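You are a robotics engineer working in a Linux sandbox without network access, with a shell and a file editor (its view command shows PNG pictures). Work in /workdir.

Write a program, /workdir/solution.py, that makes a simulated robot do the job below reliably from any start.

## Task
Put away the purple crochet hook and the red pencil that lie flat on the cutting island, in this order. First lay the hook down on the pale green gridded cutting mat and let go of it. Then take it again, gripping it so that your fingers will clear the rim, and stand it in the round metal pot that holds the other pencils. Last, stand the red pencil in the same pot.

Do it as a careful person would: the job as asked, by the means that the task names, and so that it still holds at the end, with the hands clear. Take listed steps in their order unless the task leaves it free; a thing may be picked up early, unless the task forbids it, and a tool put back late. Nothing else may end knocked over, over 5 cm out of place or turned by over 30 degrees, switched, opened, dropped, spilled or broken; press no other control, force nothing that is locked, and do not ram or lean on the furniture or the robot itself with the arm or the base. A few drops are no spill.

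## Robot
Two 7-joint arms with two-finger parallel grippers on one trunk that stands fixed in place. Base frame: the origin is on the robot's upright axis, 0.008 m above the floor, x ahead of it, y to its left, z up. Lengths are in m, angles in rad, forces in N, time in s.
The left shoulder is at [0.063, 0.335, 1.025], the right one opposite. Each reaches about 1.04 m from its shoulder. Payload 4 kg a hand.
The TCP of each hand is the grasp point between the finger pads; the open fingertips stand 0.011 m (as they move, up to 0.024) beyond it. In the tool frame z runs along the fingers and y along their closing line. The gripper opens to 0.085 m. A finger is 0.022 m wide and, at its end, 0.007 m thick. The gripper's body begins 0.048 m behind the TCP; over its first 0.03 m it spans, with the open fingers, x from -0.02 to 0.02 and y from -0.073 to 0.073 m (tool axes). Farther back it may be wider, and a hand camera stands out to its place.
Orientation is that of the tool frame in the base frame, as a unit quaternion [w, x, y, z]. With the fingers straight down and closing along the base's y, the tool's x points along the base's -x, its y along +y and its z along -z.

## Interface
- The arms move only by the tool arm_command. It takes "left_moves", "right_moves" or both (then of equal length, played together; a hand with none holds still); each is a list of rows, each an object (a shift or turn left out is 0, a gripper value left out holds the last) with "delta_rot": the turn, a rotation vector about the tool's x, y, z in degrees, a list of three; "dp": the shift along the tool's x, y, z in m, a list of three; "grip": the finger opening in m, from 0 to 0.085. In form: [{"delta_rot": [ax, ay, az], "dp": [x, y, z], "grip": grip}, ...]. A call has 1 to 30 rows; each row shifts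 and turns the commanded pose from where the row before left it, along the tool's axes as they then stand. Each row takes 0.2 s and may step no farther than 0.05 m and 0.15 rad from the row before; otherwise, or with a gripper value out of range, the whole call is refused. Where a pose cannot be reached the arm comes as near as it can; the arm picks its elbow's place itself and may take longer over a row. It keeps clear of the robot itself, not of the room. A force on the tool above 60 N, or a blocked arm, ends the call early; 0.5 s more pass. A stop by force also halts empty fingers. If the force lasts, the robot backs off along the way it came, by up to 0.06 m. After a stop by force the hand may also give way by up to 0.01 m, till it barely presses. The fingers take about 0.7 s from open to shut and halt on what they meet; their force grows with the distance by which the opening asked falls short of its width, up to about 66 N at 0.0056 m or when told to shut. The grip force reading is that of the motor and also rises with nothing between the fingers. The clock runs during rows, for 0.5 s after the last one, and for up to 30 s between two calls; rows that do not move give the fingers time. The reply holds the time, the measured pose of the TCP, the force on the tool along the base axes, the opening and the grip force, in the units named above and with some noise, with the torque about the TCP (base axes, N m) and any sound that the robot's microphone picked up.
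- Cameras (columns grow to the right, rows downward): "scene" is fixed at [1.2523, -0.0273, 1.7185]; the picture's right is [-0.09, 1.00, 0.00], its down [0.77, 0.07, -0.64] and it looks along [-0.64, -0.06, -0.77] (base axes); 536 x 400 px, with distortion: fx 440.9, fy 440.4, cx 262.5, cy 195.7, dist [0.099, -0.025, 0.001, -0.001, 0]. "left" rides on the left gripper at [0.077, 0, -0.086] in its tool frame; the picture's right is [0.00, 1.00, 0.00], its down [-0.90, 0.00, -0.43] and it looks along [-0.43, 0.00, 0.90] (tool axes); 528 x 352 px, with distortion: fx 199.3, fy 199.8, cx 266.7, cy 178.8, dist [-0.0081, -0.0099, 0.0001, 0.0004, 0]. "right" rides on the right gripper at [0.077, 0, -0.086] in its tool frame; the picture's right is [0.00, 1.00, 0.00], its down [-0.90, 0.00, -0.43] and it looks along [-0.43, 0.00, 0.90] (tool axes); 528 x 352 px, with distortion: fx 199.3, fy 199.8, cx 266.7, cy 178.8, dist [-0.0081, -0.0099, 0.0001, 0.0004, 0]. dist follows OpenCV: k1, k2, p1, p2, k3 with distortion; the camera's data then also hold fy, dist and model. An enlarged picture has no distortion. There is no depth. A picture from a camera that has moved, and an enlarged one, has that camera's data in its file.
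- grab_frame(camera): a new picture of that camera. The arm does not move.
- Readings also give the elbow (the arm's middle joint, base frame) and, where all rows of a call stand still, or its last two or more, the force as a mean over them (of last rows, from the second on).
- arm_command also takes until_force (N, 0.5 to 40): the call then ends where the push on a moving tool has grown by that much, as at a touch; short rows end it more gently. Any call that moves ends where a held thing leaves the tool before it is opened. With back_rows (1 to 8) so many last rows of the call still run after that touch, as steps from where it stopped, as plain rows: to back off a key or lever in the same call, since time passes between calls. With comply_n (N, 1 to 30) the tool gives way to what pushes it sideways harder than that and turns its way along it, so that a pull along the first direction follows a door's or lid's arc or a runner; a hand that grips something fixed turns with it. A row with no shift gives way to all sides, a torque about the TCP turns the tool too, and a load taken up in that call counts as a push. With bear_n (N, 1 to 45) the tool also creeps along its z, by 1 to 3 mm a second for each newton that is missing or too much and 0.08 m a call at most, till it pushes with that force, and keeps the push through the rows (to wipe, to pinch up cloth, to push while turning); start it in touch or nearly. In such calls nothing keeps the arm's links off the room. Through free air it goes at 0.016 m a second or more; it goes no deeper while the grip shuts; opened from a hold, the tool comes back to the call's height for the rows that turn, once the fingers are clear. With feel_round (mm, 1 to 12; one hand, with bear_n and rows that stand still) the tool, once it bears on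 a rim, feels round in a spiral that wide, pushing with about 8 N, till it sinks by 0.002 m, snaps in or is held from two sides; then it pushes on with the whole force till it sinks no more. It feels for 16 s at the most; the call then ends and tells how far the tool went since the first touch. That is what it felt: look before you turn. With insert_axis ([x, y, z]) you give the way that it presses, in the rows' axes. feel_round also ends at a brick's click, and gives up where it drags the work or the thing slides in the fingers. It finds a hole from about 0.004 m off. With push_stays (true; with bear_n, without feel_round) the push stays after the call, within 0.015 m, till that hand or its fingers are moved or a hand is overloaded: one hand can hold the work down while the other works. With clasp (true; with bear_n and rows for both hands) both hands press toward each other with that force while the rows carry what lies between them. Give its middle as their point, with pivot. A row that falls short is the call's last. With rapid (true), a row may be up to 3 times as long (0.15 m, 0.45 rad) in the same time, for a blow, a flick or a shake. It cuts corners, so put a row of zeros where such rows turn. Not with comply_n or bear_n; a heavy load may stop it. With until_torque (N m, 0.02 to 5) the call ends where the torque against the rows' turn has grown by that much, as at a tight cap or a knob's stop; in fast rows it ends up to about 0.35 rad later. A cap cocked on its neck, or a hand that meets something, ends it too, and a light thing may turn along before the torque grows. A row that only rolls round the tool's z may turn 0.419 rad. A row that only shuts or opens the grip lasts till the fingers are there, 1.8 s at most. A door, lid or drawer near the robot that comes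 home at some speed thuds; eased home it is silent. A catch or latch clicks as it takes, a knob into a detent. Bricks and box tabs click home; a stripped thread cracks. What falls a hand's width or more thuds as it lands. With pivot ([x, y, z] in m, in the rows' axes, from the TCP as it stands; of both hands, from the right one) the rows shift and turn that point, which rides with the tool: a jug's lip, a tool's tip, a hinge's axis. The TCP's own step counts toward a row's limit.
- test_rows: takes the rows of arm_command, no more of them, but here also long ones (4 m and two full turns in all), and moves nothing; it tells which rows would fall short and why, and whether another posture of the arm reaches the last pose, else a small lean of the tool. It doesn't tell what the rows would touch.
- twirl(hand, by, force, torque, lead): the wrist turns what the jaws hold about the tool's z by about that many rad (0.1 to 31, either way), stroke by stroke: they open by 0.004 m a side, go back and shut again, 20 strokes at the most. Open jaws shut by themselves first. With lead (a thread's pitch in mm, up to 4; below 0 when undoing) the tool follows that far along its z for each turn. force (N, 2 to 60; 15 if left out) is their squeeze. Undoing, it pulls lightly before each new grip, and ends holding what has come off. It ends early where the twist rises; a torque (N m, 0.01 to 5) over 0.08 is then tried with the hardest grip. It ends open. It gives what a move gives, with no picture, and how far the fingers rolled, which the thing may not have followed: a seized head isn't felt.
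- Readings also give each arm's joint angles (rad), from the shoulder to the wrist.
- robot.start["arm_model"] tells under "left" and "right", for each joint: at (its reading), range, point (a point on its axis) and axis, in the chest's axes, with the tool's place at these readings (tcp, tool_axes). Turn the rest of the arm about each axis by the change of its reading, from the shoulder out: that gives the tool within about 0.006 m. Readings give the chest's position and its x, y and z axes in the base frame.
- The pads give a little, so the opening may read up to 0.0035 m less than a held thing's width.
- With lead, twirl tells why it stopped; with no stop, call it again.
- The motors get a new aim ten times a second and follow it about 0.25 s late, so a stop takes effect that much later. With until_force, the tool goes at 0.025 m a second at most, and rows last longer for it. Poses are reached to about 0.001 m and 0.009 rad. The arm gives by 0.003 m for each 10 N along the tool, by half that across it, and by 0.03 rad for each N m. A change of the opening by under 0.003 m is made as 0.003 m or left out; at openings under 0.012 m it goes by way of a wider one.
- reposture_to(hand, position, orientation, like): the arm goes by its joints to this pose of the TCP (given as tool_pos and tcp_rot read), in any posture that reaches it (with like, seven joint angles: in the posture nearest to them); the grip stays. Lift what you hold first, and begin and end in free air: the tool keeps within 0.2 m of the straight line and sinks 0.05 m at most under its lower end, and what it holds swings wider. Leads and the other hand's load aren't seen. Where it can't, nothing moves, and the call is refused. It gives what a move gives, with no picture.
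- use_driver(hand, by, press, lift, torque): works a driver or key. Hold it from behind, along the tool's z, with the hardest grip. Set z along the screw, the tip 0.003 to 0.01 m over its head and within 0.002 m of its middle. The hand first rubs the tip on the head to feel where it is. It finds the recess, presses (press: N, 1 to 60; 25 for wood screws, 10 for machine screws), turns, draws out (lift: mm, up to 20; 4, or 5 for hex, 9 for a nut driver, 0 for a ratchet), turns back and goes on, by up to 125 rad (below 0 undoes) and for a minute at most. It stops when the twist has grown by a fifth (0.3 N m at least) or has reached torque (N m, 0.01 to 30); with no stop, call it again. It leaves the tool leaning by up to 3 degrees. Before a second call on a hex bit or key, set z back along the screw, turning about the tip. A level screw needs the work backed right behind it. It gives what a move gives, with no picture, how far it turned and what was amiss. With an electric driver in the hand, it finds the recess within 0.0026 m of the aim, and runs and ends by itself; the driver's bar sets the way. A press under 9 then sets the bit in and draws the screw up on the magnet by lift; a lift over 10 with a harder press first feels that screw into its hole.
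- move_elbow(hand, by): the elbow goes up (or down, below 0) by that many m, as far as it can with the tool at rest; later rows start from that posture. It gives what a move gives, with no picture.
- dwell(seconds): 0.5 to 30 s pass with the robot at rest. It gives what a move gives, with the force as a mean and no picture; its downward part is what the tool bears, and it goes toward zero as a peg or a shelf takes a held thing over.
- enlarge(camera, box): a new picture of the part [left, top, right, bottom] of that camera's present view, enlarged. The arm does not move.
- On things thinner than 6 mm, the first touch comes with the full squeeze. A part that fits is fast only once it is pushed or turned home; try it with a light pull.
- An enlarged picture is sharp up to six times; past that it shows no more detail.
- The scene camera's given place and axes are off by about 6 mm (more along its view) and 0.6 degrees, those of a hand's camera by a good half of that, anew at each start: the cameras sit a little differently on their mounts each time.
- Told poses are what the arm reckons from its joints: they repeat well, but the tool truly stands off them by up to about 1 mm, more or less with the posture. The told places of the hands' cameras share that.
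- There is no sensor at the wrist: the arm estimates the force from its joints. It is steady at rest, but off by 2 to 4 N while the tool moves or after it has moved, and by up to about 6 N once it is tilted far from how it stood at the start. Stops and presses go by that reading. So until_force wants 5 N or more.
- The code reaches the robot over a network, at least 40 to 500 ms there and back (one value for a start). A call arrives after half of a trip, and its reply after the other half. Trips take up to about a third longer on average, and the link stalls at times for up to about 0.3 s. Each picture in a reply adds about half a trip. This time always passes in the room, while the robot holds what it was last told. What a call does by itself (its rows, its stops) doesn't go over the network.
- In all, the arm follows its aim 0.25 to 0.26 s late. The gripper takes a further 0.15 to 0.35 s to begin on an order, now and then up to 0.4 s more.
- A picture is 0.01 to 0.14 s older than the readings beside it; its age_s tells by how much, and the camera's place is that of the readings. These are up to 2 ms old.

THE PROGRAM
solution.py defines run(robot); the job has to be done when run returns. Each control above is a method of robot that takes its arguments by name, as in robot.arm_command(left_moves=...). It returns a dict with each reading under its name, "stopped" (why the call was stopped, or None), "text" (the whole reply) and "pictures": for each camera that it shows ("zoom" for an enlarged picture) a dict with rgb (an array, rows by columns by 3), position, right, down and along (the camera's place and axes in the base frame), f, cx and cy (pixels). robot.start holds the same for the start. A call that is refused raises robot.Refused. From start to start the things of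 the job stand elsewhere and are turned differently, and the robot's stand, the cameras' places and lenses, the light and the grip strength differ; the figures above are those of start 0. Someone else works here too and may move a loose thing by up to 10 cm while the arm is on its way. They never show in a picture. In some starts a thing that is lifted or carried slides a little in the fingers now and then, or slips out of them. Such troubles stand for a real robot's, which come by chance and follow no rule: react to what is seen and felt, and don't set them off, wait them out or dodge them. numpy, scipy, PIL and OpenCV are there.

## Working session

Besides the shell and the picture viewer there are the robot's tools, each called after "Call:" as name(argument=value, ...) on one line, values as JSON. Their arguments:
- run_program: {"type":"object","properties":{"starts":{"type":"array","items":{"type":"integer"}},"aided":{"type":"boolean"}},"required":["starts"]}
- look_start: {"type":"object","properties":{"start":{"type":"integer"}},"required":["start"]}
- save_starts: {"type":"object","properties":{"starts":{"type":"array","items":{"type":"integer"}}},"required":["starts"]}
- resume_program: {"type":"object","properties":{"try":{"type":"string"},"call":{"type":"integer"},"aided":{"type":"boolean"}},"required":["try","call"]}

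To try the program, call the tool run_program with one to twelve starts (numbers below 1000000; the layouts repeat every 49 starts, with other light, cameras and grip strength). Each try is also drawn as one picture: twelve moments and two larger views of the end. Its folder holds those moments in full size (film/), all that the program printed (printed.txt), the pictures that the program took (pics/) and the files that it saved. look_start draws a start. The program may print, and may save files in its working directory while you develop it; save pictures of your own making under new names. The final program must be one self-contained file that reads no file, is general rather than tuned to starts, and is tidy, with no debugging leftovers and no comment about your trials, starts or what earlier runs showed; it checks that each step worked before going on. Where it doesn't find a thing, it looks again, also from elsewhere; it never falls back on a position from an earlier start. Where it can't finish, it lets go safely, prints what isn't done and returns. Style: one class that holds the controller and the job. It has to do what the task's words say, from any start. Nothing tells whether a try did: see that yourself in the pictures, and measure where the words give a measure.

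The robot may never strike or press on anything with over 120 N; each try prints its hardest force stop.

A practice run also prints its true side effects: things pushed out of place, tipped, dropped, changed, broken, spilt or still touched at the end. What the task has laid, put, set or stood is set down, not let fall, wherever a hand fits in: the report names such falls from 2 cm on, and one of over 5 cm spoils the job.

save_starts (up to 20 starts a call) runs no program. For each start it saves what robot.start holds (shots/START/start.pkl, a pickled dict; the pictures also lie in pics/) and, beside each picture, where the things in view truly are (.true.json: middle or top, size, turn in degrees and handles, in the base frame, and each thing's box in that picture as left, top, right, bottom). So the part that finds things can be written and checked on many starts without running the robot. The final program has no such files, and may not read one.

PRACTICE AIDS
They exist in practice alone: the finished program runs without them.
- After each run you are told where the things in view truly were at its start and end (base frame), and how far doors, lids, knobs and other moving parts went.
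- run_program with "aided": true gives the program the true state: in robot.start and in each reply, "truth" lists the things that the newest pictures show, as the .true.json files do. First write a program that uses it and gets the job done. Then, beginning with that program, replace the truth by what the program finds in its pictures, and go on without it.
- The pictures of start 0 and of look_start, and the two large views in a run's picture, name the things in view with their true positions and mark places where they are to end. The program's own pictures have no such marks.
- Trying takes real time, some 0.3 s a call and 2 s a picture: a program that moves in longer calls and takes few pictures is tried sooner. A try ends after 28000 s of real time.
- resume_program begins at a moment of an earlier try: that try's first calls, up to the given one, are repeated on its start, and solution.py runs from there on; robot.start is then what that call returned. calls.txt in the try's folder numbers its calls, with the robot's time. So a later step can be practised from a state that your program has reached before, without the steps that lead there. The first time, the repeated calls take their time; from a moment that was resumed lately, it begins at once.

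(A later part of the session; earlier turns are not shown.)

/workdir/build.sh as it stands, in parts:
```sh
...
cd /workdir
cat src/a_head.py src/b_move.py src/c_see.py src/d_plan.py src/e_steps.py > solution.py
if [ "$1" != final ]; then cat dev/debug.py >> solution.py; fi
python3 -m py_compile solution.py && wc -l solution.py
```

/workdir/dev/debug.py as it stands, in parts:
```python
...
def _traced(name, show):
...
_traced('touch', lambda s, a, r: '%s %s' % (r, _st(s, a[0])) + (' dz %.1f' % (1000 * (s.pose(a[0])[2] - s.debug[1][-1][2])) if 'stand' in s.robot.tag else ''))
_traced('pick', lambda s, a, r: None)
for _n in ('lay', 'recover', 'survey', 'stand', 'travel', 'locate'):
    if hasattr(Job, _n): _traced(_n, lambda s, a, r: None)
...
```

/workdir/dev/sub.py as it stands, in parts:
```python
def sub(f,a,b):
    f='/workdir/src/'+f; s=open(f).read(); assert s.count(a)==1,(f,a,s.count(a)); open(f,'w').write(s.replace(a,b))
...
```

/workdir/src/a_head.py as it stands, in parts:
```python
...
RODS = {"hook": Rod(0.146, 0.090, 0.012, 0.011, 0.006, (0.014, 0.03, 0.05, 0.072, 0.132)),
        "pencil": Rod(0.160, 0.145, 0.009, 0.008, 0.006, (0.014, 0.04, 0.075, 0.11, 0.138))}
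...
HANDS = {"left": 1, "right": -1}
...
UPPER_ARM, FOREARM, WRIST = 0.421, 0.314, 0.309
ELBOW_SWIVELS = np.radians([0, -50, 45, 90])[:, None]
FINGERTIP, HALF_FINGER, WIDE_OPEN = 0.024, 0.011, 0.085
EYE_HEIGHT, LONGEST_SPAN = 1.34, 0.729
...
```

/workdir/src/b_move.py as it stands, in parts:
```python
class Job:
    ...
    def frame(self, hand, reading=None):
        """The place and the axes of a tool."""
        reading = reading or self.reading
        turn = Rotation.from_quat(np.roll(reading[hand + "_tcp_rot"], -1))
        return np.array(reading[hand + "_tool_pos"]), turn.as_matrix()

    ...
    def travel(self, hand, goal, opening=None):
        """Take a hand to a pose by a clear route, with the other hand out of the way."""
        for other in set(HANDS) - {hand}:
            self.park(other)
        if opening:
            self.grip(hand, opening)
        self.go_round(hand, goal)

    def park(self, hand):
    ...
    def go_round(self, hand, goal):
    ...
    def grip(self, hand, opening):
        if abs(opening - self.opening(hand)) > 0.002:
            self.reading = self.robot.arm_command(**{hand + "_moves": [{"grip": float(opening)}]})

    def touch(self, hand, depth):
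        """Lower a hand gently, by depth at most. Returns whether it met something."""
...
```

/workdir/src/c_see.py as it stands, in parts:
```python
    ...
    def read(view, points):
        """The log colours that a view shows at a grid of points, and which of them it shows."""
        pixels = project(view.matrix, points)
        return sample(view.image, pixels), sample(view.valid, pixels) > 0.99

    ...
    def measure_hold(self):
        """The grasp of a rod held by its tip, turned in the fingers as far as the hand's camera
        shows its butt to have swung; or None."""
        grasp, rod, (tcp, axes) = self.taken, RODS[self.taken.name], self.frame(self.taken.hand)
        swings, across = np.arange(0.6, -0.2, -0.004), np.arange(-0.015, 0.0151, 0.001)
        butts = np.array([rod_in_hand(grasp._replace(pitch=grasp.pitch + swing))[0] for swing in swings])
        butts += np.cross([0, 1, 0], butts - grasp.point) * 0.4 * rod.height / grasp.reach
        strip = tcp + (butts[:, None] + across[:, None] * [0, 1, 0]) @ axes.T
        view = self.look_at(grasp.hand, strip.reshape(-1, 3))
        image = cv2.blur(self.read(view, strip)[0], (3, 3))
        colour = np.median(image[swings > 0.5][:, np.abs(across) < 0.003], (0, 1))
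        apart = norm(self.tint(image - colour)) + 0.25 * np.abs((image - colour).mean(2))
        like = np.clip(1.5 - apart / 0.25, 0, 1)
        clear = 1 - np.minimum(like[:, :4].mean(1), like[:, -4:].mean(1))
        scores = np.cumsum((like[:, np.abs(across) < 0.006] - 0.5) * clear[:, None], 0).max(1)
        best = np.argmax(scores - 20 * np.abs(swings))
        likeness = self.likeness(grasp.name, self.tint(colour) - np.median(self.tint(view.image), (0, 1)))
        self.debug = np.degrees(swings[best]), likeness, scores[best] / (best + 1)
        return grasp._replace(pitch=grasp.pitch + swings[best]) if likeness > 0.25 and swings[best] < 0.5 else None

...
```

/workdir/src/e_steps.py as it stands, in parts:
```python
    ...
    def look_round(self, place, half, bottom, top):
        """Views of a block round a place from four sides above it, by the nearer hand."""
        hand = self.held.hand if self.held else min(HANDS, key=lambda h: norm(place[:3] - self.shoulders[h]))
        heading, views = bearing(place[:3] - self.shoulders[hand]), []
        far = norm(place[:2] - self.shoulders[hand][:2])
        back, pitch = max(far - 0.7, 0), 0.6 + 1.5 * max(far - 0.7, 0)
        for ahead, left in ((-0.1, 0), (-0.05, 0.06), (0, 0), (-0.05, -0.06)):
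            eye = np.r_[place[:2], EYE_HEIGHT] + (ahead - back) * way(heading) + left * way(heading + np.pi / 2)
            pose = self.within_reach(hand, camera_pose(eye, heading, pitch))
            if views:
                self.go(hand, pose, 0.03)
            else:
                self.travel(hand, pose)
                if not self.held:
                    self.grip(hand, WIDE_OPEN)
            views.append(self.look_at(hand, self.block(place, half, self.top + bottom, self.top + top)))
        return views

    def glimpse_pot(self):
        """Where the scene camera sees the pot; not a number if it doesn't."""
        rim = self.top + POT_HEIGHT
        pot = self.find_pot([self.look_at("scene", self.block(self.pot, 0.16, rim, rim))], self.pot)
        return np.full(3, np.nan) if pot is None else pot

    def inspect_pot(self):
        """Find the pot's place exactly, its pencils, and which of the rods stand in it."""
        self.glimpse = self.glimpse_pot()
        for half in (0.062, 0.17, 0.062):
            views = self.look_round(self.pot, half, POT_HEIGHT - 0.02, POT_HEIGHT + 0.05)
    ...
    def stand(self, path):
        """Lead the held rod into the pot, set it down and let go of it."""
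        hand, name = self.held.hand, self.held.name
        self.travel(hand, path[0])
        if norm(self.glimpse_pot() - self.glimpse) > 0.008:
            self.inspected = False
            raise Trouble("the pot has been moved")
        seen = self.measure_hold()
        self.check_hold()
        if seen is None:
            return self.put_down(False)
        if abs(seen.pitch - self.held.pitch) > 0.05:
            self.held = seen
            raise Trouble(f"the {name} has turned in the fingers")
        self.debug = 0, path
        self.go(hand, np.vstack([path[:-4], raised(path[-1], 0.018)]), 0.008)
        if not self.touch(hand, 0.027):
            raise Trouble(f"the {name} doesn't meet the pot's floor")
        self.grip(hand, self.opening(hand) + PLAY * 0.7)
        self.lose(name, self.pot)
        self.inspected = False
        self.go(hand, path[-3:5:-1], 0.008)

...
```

Call:
resume_program(try="012_start2", call=88)

```text
start 2: the program ran to its end; ended at 192 s after 4 calls; force stops 0; side effects: none; picture: runs/015_start2/film.png
truly, at the start (base frame, m): crochet hook middle [0.775, -0.017, 0.937], turned 178.0 degrees; cutting mat top [0.774, -0.314, 0.935], turned 176.0 degrees; pencil middle [0.671, 0.073, 0.936], turned 178.0 degrees; thread tangle middle [0.548, -0.16, 0.939], turned -121.0 degrees; pin box middle [0.564, 0.019, 0.944], turned 176.0 degrees; marking chalk middle [0.638, -0.248, 0.939], turned -164.0 degrees; thread catcher middle [0.617, 0.256, 0.803], turned 176.0 degrees; pencil middle [0.696, 0.142, 1.022], turned 176.0 degrees; thread tangle middle [0.537, -0.42, 0.939], turned -119.0 degrees; pencil middle [0.695, 0.12, 1.019], turned 176.0 degrees; thimble middle [0.615, -0.364, 0.946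], turned 176.0 degrees; pencil middle [0.742, 0.167, 1.02], turned 176.0 degrees; pencil middle [0.737, 0.091, 1.024], turned 176.0 degrees; pencil pot middle [0.731, 0.129, 0.992], turned 176.0 degrees; pencil middle [0.765, 0.145, 1.016], turned 176.0 degrees; pencil middle [0.764, 0.109, 1.027], turned 177.0 degrees
truly, at the end (base frame, m): crochet hook middle [0.713, 0.154, 1.007], turned -137.0 degrees; cutting mat top [0.774, -0.314, 0.935], turned 176.0 degrees; pencil pot top [0.731, 0.129, 0.936], turned 176.0 degrees; pencil middle [0.671, 0.073, 0.936], turned 178.0 degrees; thread tangle middle [0.537, -0.42, 0.939], turned -119.0 degrees; thimble middle [0.615, -0.364, 0.946], turned 176.0 degrees
truly, parts that move: near island drawer slides from 0 (shut) to 312 (open) mm: 0 at the start, 0 to 0 on the way, 0 at the end
start 177.7 [-1.627, 0.546, -2.306, 1.312, -2.559, -1.981, 2.714] [ 0.32 -0.42  1.26 -0.    0.2   0.  ] None
at 0.2 178.5 [-1.628, 0.546, -2.306, 1.312, -2.559, -1.981, 2.714] [ 0.32 -0.42  1.26 -0.    0.2   0.  ] None
refused it found no way there; nothing moved
at 0.7 180.5 [-1.585, 0.569, -2.325, 1.316, -2.311, -1.548, 2.717] [ 0.46 -0.42  1.33 -0.    0.7   0.  ] None
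done 192.0 [-0.278, -0.168, 0.106, 1.333, -0.234, 1.321, 0.368] [ 0.46 -0.42  1.33 -0.    0.7   0.  ] None
clock: 192.0
left_tool_pos: [0.3219, 0.4196, 1.2623]
left_tcp_rot: [0.001, 0.995, -0.003, 0.099]
left_contact_force: [-0.2, -0.2, 0.3]
left_moment: [-0.12, 0.25, -0.22]
left_grip_width: 0.0852
left_gr
```

```bash
cd /workdir && python3 - <<'EOF'
import sys; sys.path.insert(0,'dev')
from sub import *
sub('c_see.py','''        butts += np.cross([0, 1, 0], butts - grasp.point) * 0.4 * rod.height / grasp.reach
''','')
sub('c_see.py','''        grasp, rod, (tcp, axes) = self.taken, RODS[self.taken.name], self.frame(self.taken.hand)
''','''        grasp, (tcp, axes) = self.taken, self.frame(self.taken.hand)
''')
sub('b_move.py','''        if opening:
            self.grip(hand, opening)
        self.go_round(hand, goal)
''','''        if not self.held:
            self.untangle(hand)
        if opening:
            self.grip(hand, opening)
        self.go_round(hand, goal)

    def untangle(self, hand):
        """Give an arm whose wrist or shoulder has flipped over its usual posture again, high up."""
        joints = self.reading[hand + "_joint angles"]
        if joints[5] < 0 or abs(joints[0]) > 2.2:
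            with suppress(Trouble, self.robot.Refused):
                self.go_round(hand, np.array([0.5, 0.42 * HANDS[hand], EYE_HEIGHT + 0.03, 0, 0.9, 0]))
                self.reading = self.robot.reposture_to(hand=hand, position=self.reading[hand + "_tool_pos"],
                                                       orientation=self.reading[hand + "_tcp_rot"], like=USUAL_POSTURE)
''')
sub('a_head.py','''ELBOW_SWIVELS =''','''USUAL_POSTURE = [0.0, 0.0, 0.0, 1.3, 0.0, 1.3, 0.0]
ELBOW_SWIVELS =''')
sub('e_steps.py','self.touch(hand, 0.027)','self.touch(hand, 0.032)')
s=open('dev/debug.py').read()
s=s.replace("_traced('pick', lambda s, a, r: None)","""_traced('pick', lambda s, a, r: None)
_traced('untangle', lambda s, a, r: 'reposture %s' % s.reading[a[0] + '_joint angles'] if s.robot.log and s.robot.log[-1][0] == 'reposture_to' else None)""")
open('dev/debug.py','w').write(s)
EOF
cat > dev/sum.sh <<'EOF'
#!/bin/bash
for d in runs/$1_*; do echo "== $d $(grep -c choose_grasp $d/dbg.txt) picks, $(grep END $d/dbg.txt | cut -c1-70) $(grep measure_hold $d/dbg.txt | cut -d' ' -f4- | tr -s ' ' | sed 's/true swing/~/' | tr '\n' ';')"; grep '!!\|MOVED\|Traceback\|Error\|Not done\|untangle' $d/dbg.txt | grep -v "MOVED red\|MOVED fabric"| sed 's/; the commanded.*//; s/(np.float.*//' | cut -c1-${2:-170} | head -14; grep FINAL $d/dbg.txt | tail -2 | tr '\n' ' '; echo; done
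EOF
./build.sh
```

```text
1320 solution.py
```

Call:
run_program(starts=[14,15,16,18,20,21,23,24,25,26,27,28], aided=true)

```text
start 14: the program ran to its end; ended at 338 s after 169 calls; force stops 0; side effects: none; picture: runs/016_start14/film.png
truly, at the start (base frame, m): crochet hook middle [0.713, 0.079, 0.942], turned -86.0 degrees; cutting mat top [0.779, -0.207, 0.939], turned -176.0 degrees; pencil middle [0.629, 0.164, 0.941], turned -176.0 degrees; pin box middle [0.529, 0.097, 0.949], turned -176.0 degrees; pencil middle [0.669, 0.227, 1.032], turned 9.0 degrees; thread catcher middle [0.551, 0.338, 0.808], turned -176.0 degrees; pencil middle [0.676, 0.191, 1.02], turned 9.0 degrees; pencil middle [0.691, 0.25, 1.028], turned 9.0 degrees; pencil middle [0.704, 0.175, 1.024], turned 9.0 degrees; thread tangle middle [0.536, -0.083, 0.944], turned -114.0 degrees; pencil pot middle [0.706, 0.214, 0.997], turned 9.0 degrees; pencil middle [0.739, 0.231, 1.023], turned 8.0 degrees; pencil middle [0.743, 0.21, 1.027], turned 9.0 degrees; marking chalk middle [0.637, -0.159, 0.944], turned -156.0 degrees; thread tangle middle [0.558, -0.342, 0.944], turned -112.0 degrees; thimble middle [0.629, -0.277, 0.95], turned -176.0 degrees
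truly, at the end (base frame, m): crochet hook middle [0.727, 0.192, 1.012], turned -137.0 degrees; cutting mat top [0.779, -0.207, 0.939], turned -176.0 degrees; pencil pot top [0.706, 0.213, 0.941], turned 9.0 degrees; pencil middle [0.719, 0.242, 1.019], turned 17.0 degrees; thread tangle middle [0.558, -0.342, 0.944], turned -112.0 degrees; thread catcher middle [0.551, 0.338, 0.808], turned -176.0 degrees
truly, parts that move: near island drawer slides from 0 (shut) to 312 (open) mm: 0 at the start, 0 to 0 on the way, 0 at the end

start 15: the program ran to its end; ended at 269 s after 147 calls; force stops 0; side effects: none; picture: runs/016_start15/film.png
truly, at the start (base frame, m): crochet hook middle [0.698, 0.032, 0.928], turned -149.0 degrees; cutting mat top [0.764, -0.279, 0.925], turned -179.0 degrees; pencil pot top [0.716, 0.216, 0.926], turned -175.0 degrees; pencil middle [0.634, 0.099, 0.926], turned -179.0 degrees; thread catcher middle [0.565, 0.278, 0.793], turned -179.0 degrees; pin box middle [0.53, 0.037, 0.935], turned -179.0 degrees; pencil middle [0.679, 0.223, 1.013], turned -175.0 degrees; pencil middle [0.682, 0.201, 1.009], turned -176.0 degrees; thread tangle middle [0.527, -0.143, 0.93], turned -117.0 degrees; pencil middle [0.721, 0.254, 1.01], turned -175.0 degrees; pencil middle [0.728, 0.179, 1.014], turned -175.0 degrees; pencil pot middle [0.716, 0.216, 0.982], turned -175.0 degrees; pencil middle [0.747, 0.237, 1.006], turned -175.0 degrees; pencil middle [0.752, 0.2, 1.018], turned -175.0 degrees; marking chalk middle [0.624, -0.223, 0.929], turned -159.0 degrees; thread tangle middle [0.536, -0.403, 0.93], turned -115.0 degrees
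truly, at the end (base frame, m): crochet hook middle [0.701, 0.189, 0.998], turned -25.0 degrees; cutting mat top [0.764, -0.279, 0.925], turned -179.0 degrees; pencil pot top [0.716, 0.216, 0.926], turned -175.0 degrees; pencil middle [0.69, 0.236, 1.005], turned 1.0 degrees; thread tangle middle [0.536, -0.403, 0.93], turned -115.0 degrees; thimble middle [0.61, -0.342, 0.936], turned -179.0 degrees
truly, parts that move: near island drawer slides from 0 (shut) to 312 (open) mm: 0 at the start, 0 to 0 on the way, 0 at the end

start 16: the program ran to its end; ended at 259 s after 136 calls; force stops 0; side effects: none; picture: runs/016_start16/film.png
truly, at the start (base frame, m): crochet hook middle [0.496, 0.071, 0.932], turned -94.0 degrees; cutting mat top [0.886, 0.073, 0.929], turned 85.0 degrees; pencil middle [0.504, -0.062, 0.93], turned -91.0 degrees; pencil middle [0.435, -0.039, 1.017], turned -93.0 degrees; pencil middle [0.457, -0.038, 1.013], turned -93.0 degrees; pencil middle [0.409, 0.007, 1.014], turned -92.0 degrees; pencil middle [0.43, 0.031, 1.01], turned -92.0 degrees; pencil middle [0.485, 0.004, 1.018], turned -92.0 degrees; pencil middle [0.467, 0.031, 1.022], turned -92.0 degrees; pencil pot middle [0.447, -0.003, 0.986], turned -92.0 degrees; thread catcher middle [0.322, -0.12, 0.797], turned -92.0 degrees; pin box middle [0.56, -0.168, 0.939], turned 88.0 degrees; pattern portfolio middle [0.546, 0.303, 0.97], turned -90.0 degrees; pattern portfolio middle [0.545, 0.295, 0.962], turned -78.0 degrees; pattern portfolio middle [0.542, 0.296, 0.951], turned -88.0 degrees; pattern portfolio middle [0.547, 0.286, 0.932], turned -85.0 degrees
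truly, at the end (base frame, m): crochet hook middle [0.424, -0.021, 1.002], turned -136.0 degrees; cutting mat top [0.886, 0.073, 0.929], turned 85.0 degrees; pencil pot top [0.447, -0.003, 0.93], turned -92.0 degrees; pencil middle [0.477, -0.016, 1.008], turned 68.0 degrees; pattern portfolio middle [0.546, 0.303, 0.97], turned -90.0 degrees; pattern portfolio middle [0.545, 0.295, 0.962], turned -78.0 degrees; pattern portfolio middle [0.542, 0.296, 0.951], turned -88.0 degrees; pattern portfolio middle [0.554, 0.301, 0.941], turned -77.0 degrees; pattern portfolio middle [0.547, 0.286, 0.932], turned -85.0 degrees
truly, parts that move: near island drawer slides from 0 (shut) to 312 (open) mm: 0 at the start, 0 to 0 on the way, 0 at the end

start 18: the program ran to its end; ended at 1389 s after 855 calls; force stops 0; side effects: pencil was pushed out of place; pencil was pushed out of place; picture: runs/016_start18/film.png
truly, at the start (base frame, m): crochet hook middle [0.726, -0.061, 0.938], turned 22.0 degrees; cutting mat top [0.754, -0.306, 0.935], turned 176.0 degrees; pencil middle [0.653, 0.081, 0.936], turned 178.0 degrees; thread tangle middle [0.528, -0.151, 0.94], turned -121.0 degrees; marking chalk middle [0.619, -0.239, 0.939], turned -164.0 degrees; pin box middle [0.545, 0.028, 0.962], turned -4.0 degrees; thimble middle [0.595, -0.356, 0.946], turned 176.0 degrees; thread tangle middle [0.517, -0.411, 0.94], turned -119.0 degrees; pencil middle [0.678, 0.15, 1.022], turned 176.0 degrees; pencil middle [0.677, 0.128, 1.019], turned 175.0 degrees; thread catcher middle [0.599, 0.265, 0.803], turned 176.0 degrees; pencil middle [0.719, 0.099, 1.024], turned 176.0 degrees; pencil middle [0.723, 0.175, 1.02], turned 176.0 degrees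; pencil pot middle [0.712, 0.137, 0.992], turned 176.0 degrees; cutting mat middle [0.754, -0.306, 0.934], turned 176.0 degrees; near island drawer middle [0.639, -0.187, 0.776], slid to 0.0 (shut 0.0, open 0.312)
truly, at the end (base frame, m): crochet hook middle [0.694, 0.165, 1.007], turned -144.0 degrees; cutting mat top [0.754, -0.306, 0.935], turned 176.0 degrees; pencil pot top [0.71, 0.14, 0.936], turned 172.0 degrees; pencil middle [0.692, 0.112, 1.014], turned 140.0 degrees; thread tangle middle [0.517, -0.411, 0.94], turned -119.0 degrees; thimble middle [0.595, -0.356, 0.946], turned 176.0 degrees
truly, parts that move: near island drawer slides from 0 (shut) to 312 (open) mm: 0 at the start, 0 to 0 on the way, 0 at the end

start 20: the program ran to its end; ended at 313 s after 150 calls; force stops 0; side effects: none; picture: runs/016_start20/film.png
truly, at the start (base frame, m): crochet hook middle [0.575, -0.056, 0.944], turned 101.0 degrees; cutting mat top [0.771, -0.252, 0.941], turned -179.0 degrees; pencil middle [0.636, 0.125, 0.942], turned -177.0 degrees; pin box middle [0.534, 0.063, 0.951], turned 1.0 degrees; thread tangle middle [0.533, -0.117, 0.946], turned -116.0 degrees; pencil middle [0.657, 0.174, 1.025], turned -180.0 degrees; pencil middle [0.656, 0.195, 1.029], turned -179.0 degrees; marking chalk middle [0.63, -0.197, 0.945], turned -159.0 degrees; pencil middle [0.701, 0.148, 1.03], turned -179.0 degrees; thread catcher middle [0.567, 0.303, 0.809], turned -179.0 degrees; pencil middle [0.699, 0.224, 1.026], turned -179.0 degrees; thread tangle middle [0.544, -0.377, 0.946], turned -114.0 degrees; pencil pot middle [0.691, 0.186, 0.998], turned -179.0 degrees; thimble middle [0.617, -0.316, 0.952], turned -179.0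 degrees; pencil middle [0.727, 0.168, 1.034], turned -179.0 degrees; pencil middle [0.724, 0.205, 1.022], turned -179.0 degrees
truly, at the end (base frame, m): crochet hook middle [0.677, 0.213, 1.014], turned -149.0 degrees; cutting mat top [0.771, -0.253, 0.941], turned -179.0 degrees; pencil pot top [0.691, 0.186, 0.942], turned -179.0 degrees; pencil middle [0.678, 0.157, 1.021], turned 143.0 degrees; thread tangle middle [0.544, -0.377, 0.946], turned -114.0 degrees; thimble middle [0.617, -0.316, 0.952], turned -179.0 degrees
truly, parts that move: near island drawer slides from 0 (shut) to 312 (open) mm: 0 at the start, 0 to 0 on the way, 0 at the end

start 21: the program ran to its end; ended at 460 s after 233 calls; force stops 0; side effects: none; picture: runs/016_start21/film.png
truly, at the start (base frame, m): crochet hook middle [0.646, -0.008, 0.937], turned -143.0 degrees; cutting mat top [0.879, 0.084, 0.934], turned -85.0 degrees; pencil middle [0.513, -0.077, 0.936], turned -83.0 degrees; pencil middle [0.441, -0.063, 1.022], turned -85.0 degrees; pattern portfolio middle [0.504, 0.29, 0.976], turned -82.0 degrees; pencil middle [0.463, -0.06, 1.018], turned -85.0 degrees; pattern portfolio middle [0.505, 0.282, 0.968], turned -70.0 degrees; pencil middle [0.463, 0.009, 1.027], turned -84.0 degrees; pattern portfolio middle [0.502, 0.282, 0.957], turned -81.0 degrees; pencil middle [0.427, 0.004, 1.016], turned -85.0 degrees; pencil middle [0.409, -0.022, 1.019], turned -85.0 degrees; pattern portfolio middle [0.508, 0.273, 0.938], turned -78.0 degrees; pattern portfolio middle [0.513, 0.289, 0.947], turned -70.0 degrees; pencil middle [0.485, -0.015, 1.023], turned -85.0 degrees; pencil pot middle [0.448, -0.027, 0.992], turned -85.0 degrees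; pin box middle [0.583, -0.175, 0.944], turned -85.0 degrees
truly, at the end (base frame, m): crochet hook middle [0.456, -0.031, 1.009], turned -110.0 degrees; cutting mat top [0.879, 0.084, 0.934], turned -85.0 degrees; pencil pot top [0.446, -0.027, 0.936], turned -84.0 degrees; pencil middle [0.411, -0.017, 1.015], turned 96.0 degrees; pattern portfolio middle [0.504, 0.29, 0.976], turned -82.0 degrees; pattern portfolio middle [0.505, 0.282, 0.968], turned -70.0 degrees; pattern portfolio middle [0.502, 0.282, 0.957], turned -81.0 degrees; pattern portfolio middle [0.513, 0.289, 0.947], turned -70.0 degrees; pattern portfolio middle [0.508, 0.273, 0.938], turned -78.0 degrees; pencil middle [0.437, -0.063, 1.022], turned -84.0 degrees
truly, parts that move: near island drawer slides from 0 (shut) to 312 (open) mm: 0 at the start, 0 to 0 on the way, 0 at the end

start 23: the program ran to its end; ended at 270 s after 148 calls; force stops 0; side effects: none; picture: runs/016_start23/film.png
truly, at the start (base frame, m): crochet hook middle [0.643, 0.034, 0.94], turned 86.0 degrees; cutting mat top [0.771, -0.227, 0.937], turned -177.0 degrees; pencil middle [0.626, 0.147, 0.938], turned -176.0 degrees; pin box middle [0.525, 0.082, 0.965], turned 3.0 degrees; pencil middle [0.643, 0.218, 1.025], turned -177.0 degrees; pencil middle [0.645, 0.196, 1.021], turned -178.0 degrees; thread tangle middle [0.529, -0.098, 0.942], turned -115.0 degrees; thread catcher middle [0.552, 0.323, 0.806], turned -177.0 degrees; pencil middle [0.69, 0.172, 1.026], turned -177.0 degrees; pencil middle [0.686, 0.248, 1.022], turned -177.0 degrees; pencil pot middle [0.679, 0.209, 0.995], turned -177.0 degrees; pencil middle [0.715, 0.192, 1.03], turned -177.0 degrees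; pencil middle [0.712, 0.229, 1.018], turned -177.0 degrees; marking chalk middle [0.629, -0.176, 0.942], turned -157.0 degrees; thread tangle middle [0.547, -0.358, 0.942], turned -113.0 degrees; thimble middle [0.619, -0.294, 0.948], turned -177.0 degrees
truly, at the end (base frame, m): crochet hook middle [0.661, 0.235, 1.01], turned -140.0 degrees; cutting mat top [0.771, -0.227, 0.937], turned -177.0 degrees; pencil pot top [0.679, 0.209, 0.939], turned -177.0 degrees; pencil middle [0.666, 0.181, 1.017], turned 123.0 degrees; thread tangle middle [0.547, -0.358, 0.942], turned -113.0 degrees; thimble middle [0.619, -0.294, 0.948], turned -177.0 degrees; pencil middle [0.643, 0.218, 1.025], turned -177.0 degrees
truly, parts that move: near island drawer slides from 0 (shut) to 312 (open) mm: 0 at the start, 0 to 0 on the way, 0 at the end

start 24: the program ran to its end; ended at 276 s after 149 calls; force stops 0; side effects: none; picture: runs/016_start24/film.png
truly, at the start (base frame, m): crochet hook middle [0.701, -0.095, 0.932], turned 79.0 degrees; cutting mat top [0.768, -0.285, 0.93], turned 178.0 degrees; pencil pot top [0.713, 0.158, 0.931], turned 178.0 degrees; pencil middle [0.655, 0.099, 0.931], turned 179.0 degrees; thread tangle middle [0.538, -0.137, 0.934], turned -120.0 degrees; pin box middle [0.549, 0.043, 0.939], turned 178.0 degrees; thread tangle middle [0.534, -0.397, 0.934], turned -118.0 degrees; marking chalk middle [0.631, -0.222, 0.934], turned -162.0 degrees; thimble middle [0.611, -0.339, 0.941], turned 178.0 degrees; pencil middle [0.678, 0.169, 1.017], turned 178.0 degrees; pencil middle [0.678, 0.147, 1.014], turned 177.0 degrees; thread catcher middle [0.596, 0.281, 0.798], turned 178.0 degrees; pencil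 middle [0.72, 0.119, 1.019], turned 178.0 degrees; pencil middle [0.723, 0.195, 1.015], turned 178.0 degrees; pencil pot middle [0.713, 0.158, 0.987], turned 178.0 degrees; pencil middle [0.747, 0.138, 1.022], turned 178.0 degrees
truly, at the end (base frame, m): crochet hook middle [0.695, 0.182, 1.002], turned -141.0 degrees; cutting mat top [0.768, -0.285, 0.93], turned 178.0 degrees; pencil pot top [0.713, 0.158, 0.931], turned 178.0 degrees; pencil middle [0.689, 0.137, 1.009], turned 169.0 degrees; thread tangle middle [0.534, -0.397, 0.934], turned -118.0 degrees; thimble middle [0.611, -0.339, 0.941], turned 178.0 degrees
truly, parts that move: near island drawer slides from 0 (shut) to 312 (open) mm: 0 at the start, 0 to 0 on the way, 0 at the end

start 25: the program ran to its end; ended at 315 s after 157 calls; force stops 0; side effects: none; picture: runs/016_start25/film.png
truly, at the start (base frame, m): crochet hook middle [0.609, 0.065, 0.93], turned -59.0 degrees; cutting mat top [0.882, 0.107, 0.927], turned -89.0 degrees; pencil middle [0.504, -0.025, 0.928], turned -88.0 degrees; pencil middle [0.425, 0.062, 1.008], turned -89.0 degrees; pencil middle [0.405, 0.037, 1.012], turned -89.0 degrees; pencil middle [0.461, 0.065, 1.02], turned -89.0 degrees; pencil middle [0.433, -0.006, 1.014], turned -89.0 degrees; pencil middle [0.481, 0.039, 1.016], turned -89.0 degrees; pencil middle [0.455, -0.005, 1.011], turned -90.0 degrees; pencil pot middle [0.443, 0.03, 0.984], turned -89.0 degrees; thread catcher middle [0.325, -0.094, 0.795], turned -89.0 degrees; pin box middle [0.565, -0.128, 0.937], turned -89.0 degrees; pattern portfolio middle [0.524, 0.342, 0.968], turned -86.0 degrees; pattern portfolio middle [0.524, 0.333, 0.96], turned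 -74.0 degrees; pattern portfolio middle [0.521, 0.334, 0.949], turned -85.0 degrees; pattern portfolio middle [0.526, 0.324, 0.93], turned -82.0 degrees
truly, at the end (base frame, m): crochet hook middle [0.428, 0.01, 1.001], turned 140.0 degrees; cutting mat top [0.885, 0.108, 0.927], turned -89.0 degrees; pencil pot top [0.443, 0.03, 0.928], turned -89.0 degrees; pencil middle [0.445, 0.06, 1.006], turned 179.0 degrees; pattern portfolio middle [0.524, 0.342, 0.968], turned -86.0 degrees; pattern portfolio middle [0.524, 0.333, 0.96], turned -74.0 degrees; pattern portfolio middle [0.521, 0.334, 0.949], turned -85.0 degrees; pattern portfolio middle [0.532, 0.34, 0.939], turned -74.0 degrees; pattern portfolio middle [0.526, 0.324, 0.93], turned -82.0 degrees

start 26: the program ran to its end; ended at 282 s after 164 calls; force stops 0; side effects: none; picture: runs/016_start26/film.png
truly, at the start (base frame, m): crochet hook middle [0.708, -0.01, 0.929], turned 122.0 degrees; cutting mat top [0.804, -0.241, 0.926], turned -177.0 degrees; pencil middle [0.661, 0.133, 0.927], turned -176.0 degrees; pin box middle [0.56, 0.068, 0.953], turned 3.0 degrees; pencil middle [0.679, 0.203, 1.014], turned -178.0 degrees; pencil middle [0.681, 0.182, 1.01], turned -178.0 degrees; thread catcher middle [0.588, 0.309, 0.794], turned -177.0 degrees; pencil middle [0.725, 0.157, 1.015], turned -177.0 degrees; pencil middle [0.721, 0.233, 1.011], turned -177.0 degrees; thread tangle middle [0.563, -0.112, 0.931], turned -115.0 degrees; pencil pot middle [0.715, 0.195, 0.983], turned -177.0 degrees; pencil middle [0.75, 0.178, 1.019], turned -177.0 degrees; pencil middle [0.747, 0.214, 1.007], turned -178.0 degrees; marking chalk middle [0.662, -0.19, 0.93],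 turned -157.0 degrees; thread tangle middle [0.58, -0.372, 0.931], turned -113.0 degrees; thimble middle [0.652, -0.308, 0.937], turned -177.0 degrees
truly, at the end (base frame, m): crochet hook middle [0.697, 0.223, 0.999], turned -140.0 degrees; cutting mat top [0.804, -0.241, 0.926], turned -177.0 degrees; pencil pot top [0.715, 0.196, 0.927], turned -178.0 degrees; pencil middle [0.702, 0.168, 1.005], turned 106.0 degrees; thread tangle middle [0.58, -0.372, 0.931], turned -113.0 degrees
truly, parts that move: near island drawer slides from 0 (shut) to 312 (open) mm: 0 at the start, 0 to 0 on the way, 0 at the end

start 27: the program ran to its end; ended at 261 s after 142 calls; force stops 0; side effects: none; picture: runs/016_start27/film.png
truly, at the start (base frame, m): crochet hook middle [0.542, -0.029, 0.93], turned 84.0 degrees; cutting mat top [0.866, 0.154, 0.927], turned -86.0 degrees; pencil middle [0.495, 0.003, 0.928], turned -85.0 degrees; pencil middle [0.448, 0.09, 1.02], turned -86.0 degrees; pencil middle [0.412, 0.086, 1.008], turned -86.0 degrees; pencil middle [0.424, 0.018, 1.014], turned -86.0 degrees; pencil middle [0.446, 0.021, 1.011], turned -87.0 degrees; pencil middle [0.393, 0.061, 1.012], turned -86.0 degrees; pencil middle [0.469, 0.066, 1.016], turned -86.0 degrees; pencil pot middle [0.432, 0.055, 0.984], turned -86.0 degrees; pin box middle [0.562, -0.097, 0.937], turned 94.0 degrees; pattern portfolio middle [0.497, 0.361, 0.96], turned -72.0 degrees; pattern portfolio middle [0.497, 0.37, 0.968], turned -84.0 degrees; pattern portfolio middle [0.495, 0.362, 0.949], turned -82.0 degrees; thread catcher middle [0.32, -0.075, 0.795], turned -86.0 degrees; pattern portfolio middle [0.5, 0.352, 0.93], turned -79.0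 degrees
truly, at the end (base frame, m): crochet hook middle [0.408, 0.037, 1.0], turned -49.0 degrees; cutting mat top [0.866, 0.154, 0.927], turned -86.0 degrees; pencil pot top [0.432, 0.055, 0.928], turned -86.0 degrees; pencil middle [0.459, 0.04, 1.007], turned -148.0 degrees; pattern portfolio middle [0.497, 0.37, 0.968], turned -84.0 degrees; pattern portfolio middle [0.497, 0.361, 0.96], turned -72.0 degrees; pattern portfolio middle [0.495, 0.362, 0.949], turned -82.0 degrees; pattern portfolio middle [0.506, 0.369, 0.939], turned -71.0 degrees; pattern portfolio middle [0.5, 0.352, 0.93], turned -79.0 degrees; pencil middle [0.448, 0.091, 1.02], turned -86.0 degrees; pencil middle [0.411, 0.087, 1.008], turned -86.0 degrees; pencil middle [0.393, 0.061, 1.012], turned -87.0 degrees
truly, parts that move: near island drawer slides from 0 (shut) to 312 (open) mm: 0 at the start, 0 to 0 on the way, 0 at the end

start 28: the program ran to its end; ended at 437 s after 230 calls; force stops 0; side effects: none; picture: runs/016_start28/film.png
truly, at the start (base frame, m): crochet hook middle [0.699, -0.003, 0.937], turned 126.0 degrees; cutting mat top [0.797, -0.225, 0.934], turned -177.0 degrees; pencil pot top [0.701, 0.21, 0.936], turned -177.0 degrees; pencil middle [0.648, 0.146, 0.936], turned -175.0 degrees; thread tangle middle [0.554, -0.1, 0.939], turned -114.0 degrees; pencil middle [0.664, 0.217, 1.022], turned -177.0 degrees; pin box middle [0.548, 0.08, 0.944], turned -177.0 degrees; pencil middle [0.667, 0.196, 1.018], turned -177.0 degrees; thread catcher middle [0.572, 0.322, 0.803], turned -177.0 degrees; pencil middle [0.707, 0.248, 1.019], turned -177.0 degrees; pencil middle [0.712, 0.172, 1.023], turned -177.0 degrees; pencil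 pot middle [0.701, 0.21, 0.992], turned -177.0 degrees; pencil middle [0.733, 0.229, 1.015], turned -177.0 degrees; pencil middle [0.736, 0.193, 1.027], turned -176.0 degrees; marking chalk middle [0.655, -0.176, 0.939], turned -157.0 degrees; thread tangle middle [0.575, -0.359, 0.939], turned -112.0 degrees
truly, at the end (base frame, m): crochet hook middle [0.682, 0.233, 1.007], turned -140.0 degrees; cutting mat top [0.797, -0.225, 0.934], turned -177.0 degrees; pencil pot top [0.701, 0.21, 0.936], turned -176.0 degrees; pencil middle [0.69, 0.18, 1.014], turned 112.0 degrees; thread tangle middle [0.575, -0.359, 0.939], turned -112.0 degrees
truly, parts that move: near island drawer slides from 0 (shut) to 312 (open) mm: 0 at the start, 0 to 0 on the way, 0 at the end
```

```bash
cd /workdir && dev/sum.sh 016
```

```text
== runs/016_start14 5 picks, END 338.0 169 standing {'hook', 'pencil'} cpu 62.600956925 hook True [-0.69 1.11 0.48] ~ -0.2;pencil True [-0. 1.09 0.47] ~ 0.2;
[95 197] !! /pick/confirm: the pencil is not where it was expected None
   FINAL hook [ 21. -21.  15.] span 0.142 73    FINAL pencil [13. 29. 22.] span 0.158 15 
== runs/016_start15 4 picks, END 269.1 147 standing {'hook', 'pencil'} cpu 57.648272129 hook True [-0.23 0.92 0.5 ] ~ -0.3;pencil True [-0.46 1.26 0.48] ~ -1.3;
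   FINAL hook [-15. -27.  16.] span 0.143 106    FINAL pencil [-26.  20.  23.] span 0.157 15 
== runs/016_start16 4 picks, END 258.6 136 standing {'pencil', 'hook'} cpu 70.964662774 hook True [-1.38 1.26 0.5 ] ~ -0.5;pencil True [0.46 1.15 0.48] ~ 0.3;
   FINAL hook [-23. -18.  16.] span 0.144 90    FINAL pencil [ 30. -13.  22.] span 0.156 17 
== runs/016_start18 5 picks, END 1389.2 855 standing {'hook'} cpu 570.323983373 hook True [1.15 0.96 0.48] ~ 0.6;pencil True [1.83 1. 0.45] ~ 0.3;
[34 74] MOVED crochet hook [0.726, -0.061, 0.938] 22.0 -> [0.764, -0.023, 0.938] 23.0 0 /pick/travel
[35 74] !! /pick/confirm: the hook is not where it was expected None
[204 339] !! /locate: the pencil was not found (np.int64(1), 1, np.float64(0.8931034482758621), np.float64(0.2653385400772095))
[248 406] !! /locate: the pencil was not found (np.int64(1), 2, np.float64(0.896551724137931), np.float64(0.07666124403476715))
[293 472] !! /locate: the pencil was not found (np.int64(1), 1, np.float64(0.8931034482758621), np.float64(0.5124847888946533))
[339 546] !! /locate: the pencil was not found (np.int64(1), 1, np.float64(0.9), np.float64(0.6295620203018188))
[383 611] !! /locate: the pencil was not found (np.int64(1), 1, np.float64(0.8931034482758621), np.float64(0.06401079893112183))
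[427 679] !! /locate: the pencil was not found (np.int64(1), 1, np.float64(0.896551724137931), np.float64(0.03473454713821411))
[474 750] !! /locate: the pencil was not found (np.int64(1), 1, np.float64(0.896551724137931), np.float64(0.2551403045654297))
[493 798] untangle reposture [-0.063, -0.185, 0.26, 1.344, -0.241, 1.124, 0.347]
[527 836] !! /locate: the pencil was not found (np.int64(1), 1, np.float64(0.8862068965517241), np.float64(0.37404558062553406))
[572 906] !! /locate: the pencil was not found (np.int64(1), 1, np.float64(0.896551724137931), np.float64(0.29719167947769165))
[621 979] !! /locate: the pencil was not found (np.int64(1), 1, np.float64(0.8862068965517241), np.float64(0.4880777895450592))
[664 1044] !! /locate: the pencil was not found (np.int64(1), 1, np.float64(0.8793103448275862), np.float64(0.14539456367492676))
   FINAL hook [-16.  25.  15.] span 0.143 107    FINAL hook [-16.  25.  15.] span 0.143 107 
== runs/016_start20 4 picks, END 313.1 150 standing {'pencil', 'hook'} cpu 63.202461006 hook True [0.46 0.92 0.48] ~ 0.4;pencil True [1.38 0.89 0.46] ~ 0.3;
   FINAL hook [-14.  27.  16.] span 0.144 107    FINAL pencil [-13. -29.  23.] span 0.157 16 
== runs/016_start21 8 picks, END 459.8 233 standing {'hook', 'pencil'} cpu 92.551086598 hook True [0.92 1.1 0.44] ~ 2.2;pencil True [12.15 0.78 0.5 ] ~ 11.6;pencil True [14.44 0.79 0.49] ~ 14.3;
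[44 96] !! /lay/travel: stopped in row 5 (right hand): the held thing left the tool
[68 139] !! /lay/travel: stopped in row 9 (right hand): the held thing left the tool
[109 214] !! /stand/travel: stopped in row 20 (right hand): the held thing left the tool
[161 311] MOVED crochet hook [0.457, -0.03, 1.009] -110.0 -> [0.461, -0.032, 1.009] -110.0 88 /inspect_pot/travel
[205 403] !! /stand: the pencil has turned in the fingers 
   FINAL hook [10. -4. 17.] span 0.146 90    FINAL pencil [-35.  10.  23.] span 0.157 13 
== runs/016_start23 4 picks, END 270.4 148 standing {'pencil', 'hook'} cpu 59.148419194 hook True [-0.23 0.93 0.5 ] ~ -0.4;pencil True [0.92 1.02 0.5 ] ~ -0.1;
   FINAL hook [-18.  26.  15.] span 0.143 106    FINAL pencil [-13. -28.  22.] span 0.157 16 
== runs/016_start24 4 picks, END 275.6 149 standing {'pencil', 'hook'} cpu 60.516614264 hook True [-0.46 1.01 0.5 ] ~ 0.3;pencil True [-0. 1.01 0.5 ] ~ -0.3;
   FINAL hook [-18.  24.  15.] span 0.143 107    FINAL pencil [-24. -21.  22.] span 0.157 16 
== runs/016_start25 5 picks, END 314.5 157 standing {'pencil', 'hook'} cpu 68.259556416 hook True [-0.69 0.97 0.46] ~ -0.2;pencil True [-0.69 0.98 0.5 ] ~ -1.6;
[34 80] MOVED crochet hook [0.609, 0.065, 0.93] -59.0 -> [0.568, 0.042, 0.93] -59.0 0 /pick/travel
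[35 80] !! /pick/confirm: the hook is not where it was expected (array([0.5065, 0.0054, 0.93  , 0.5392, 0.    ]), np.float64(0.9944444444444445), np.float32(0.08771123))
   FINAL hook [-15. -20.  17.] span 0.145 79    FINAL pencil [ 2. 30. 22.] span 0.156 17 
== runs/016_start26 5 picks, END 282.1 164 standing {'pencil', 'hook'} cpu 62.882336624 hook True [-0. 1.08 0.5 ] ~ -0.1;pencil True [2.52 1.07 0.49] ~ 1.0;
[38 78] MOVED crochet hook [0.708, -0.01, 0.929] 122.0 -> [0.652, 0.007, 0.929] 122.0 0 /pick/travel
[39 78] MOVED crochet hook [0.652, 0.007, 0.929] 122.0 -> [0.644, 0.01, 0.929] 122.0 0 /pick/travel
[40 78] !! /pick/confirm: the hook is not where it was expected None
   FINAL hook [-18.  27.  16.] span 0.144 105    FINAL pencil [-13. -28.  22.] span 0.156 17 
== runs/016_start27 4 picks, END 261.4 142 standing {'pencil', 'hook'} cpu 76.807858167 hook True [0.23 1.25 0.5 ] ~ -0.4;pencil True [0.92 1.25 0.43] ~ -0.0;
   FINAL hook [-24. -18.  16.] span 0.143 107    FINAL pencil [ 27. -15.  23.] span 0.157 15 
== runs/016_start28 7 picks, END 437.3 230 standing {'hook', 'pencil'} cpu 75.646351321 hook True [1.15 0.93 0.5 ] ~ 2.2;pencil True [2.75 0.84 0.49] ~ 0.6;
[47 96] !! /lay/travel: stopped in row 5 (right hand): the held thing left the tool
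[90 168] !! /pick: stopped in row 4 (left hand): the held thing left the tool
[110 209] untangle reposture [-0.101, -0.187, 0.23, 1.347, -0.248, 1.122, 0.347]
[122 229] !! /stand/travel: stopped in row 5 (left hand): the held thing left the tool
   FINAL hook [-19.  23.  15.] span 0.142 107    FINAL pencil [-11. -30.  22.] span 0.158 16 
```

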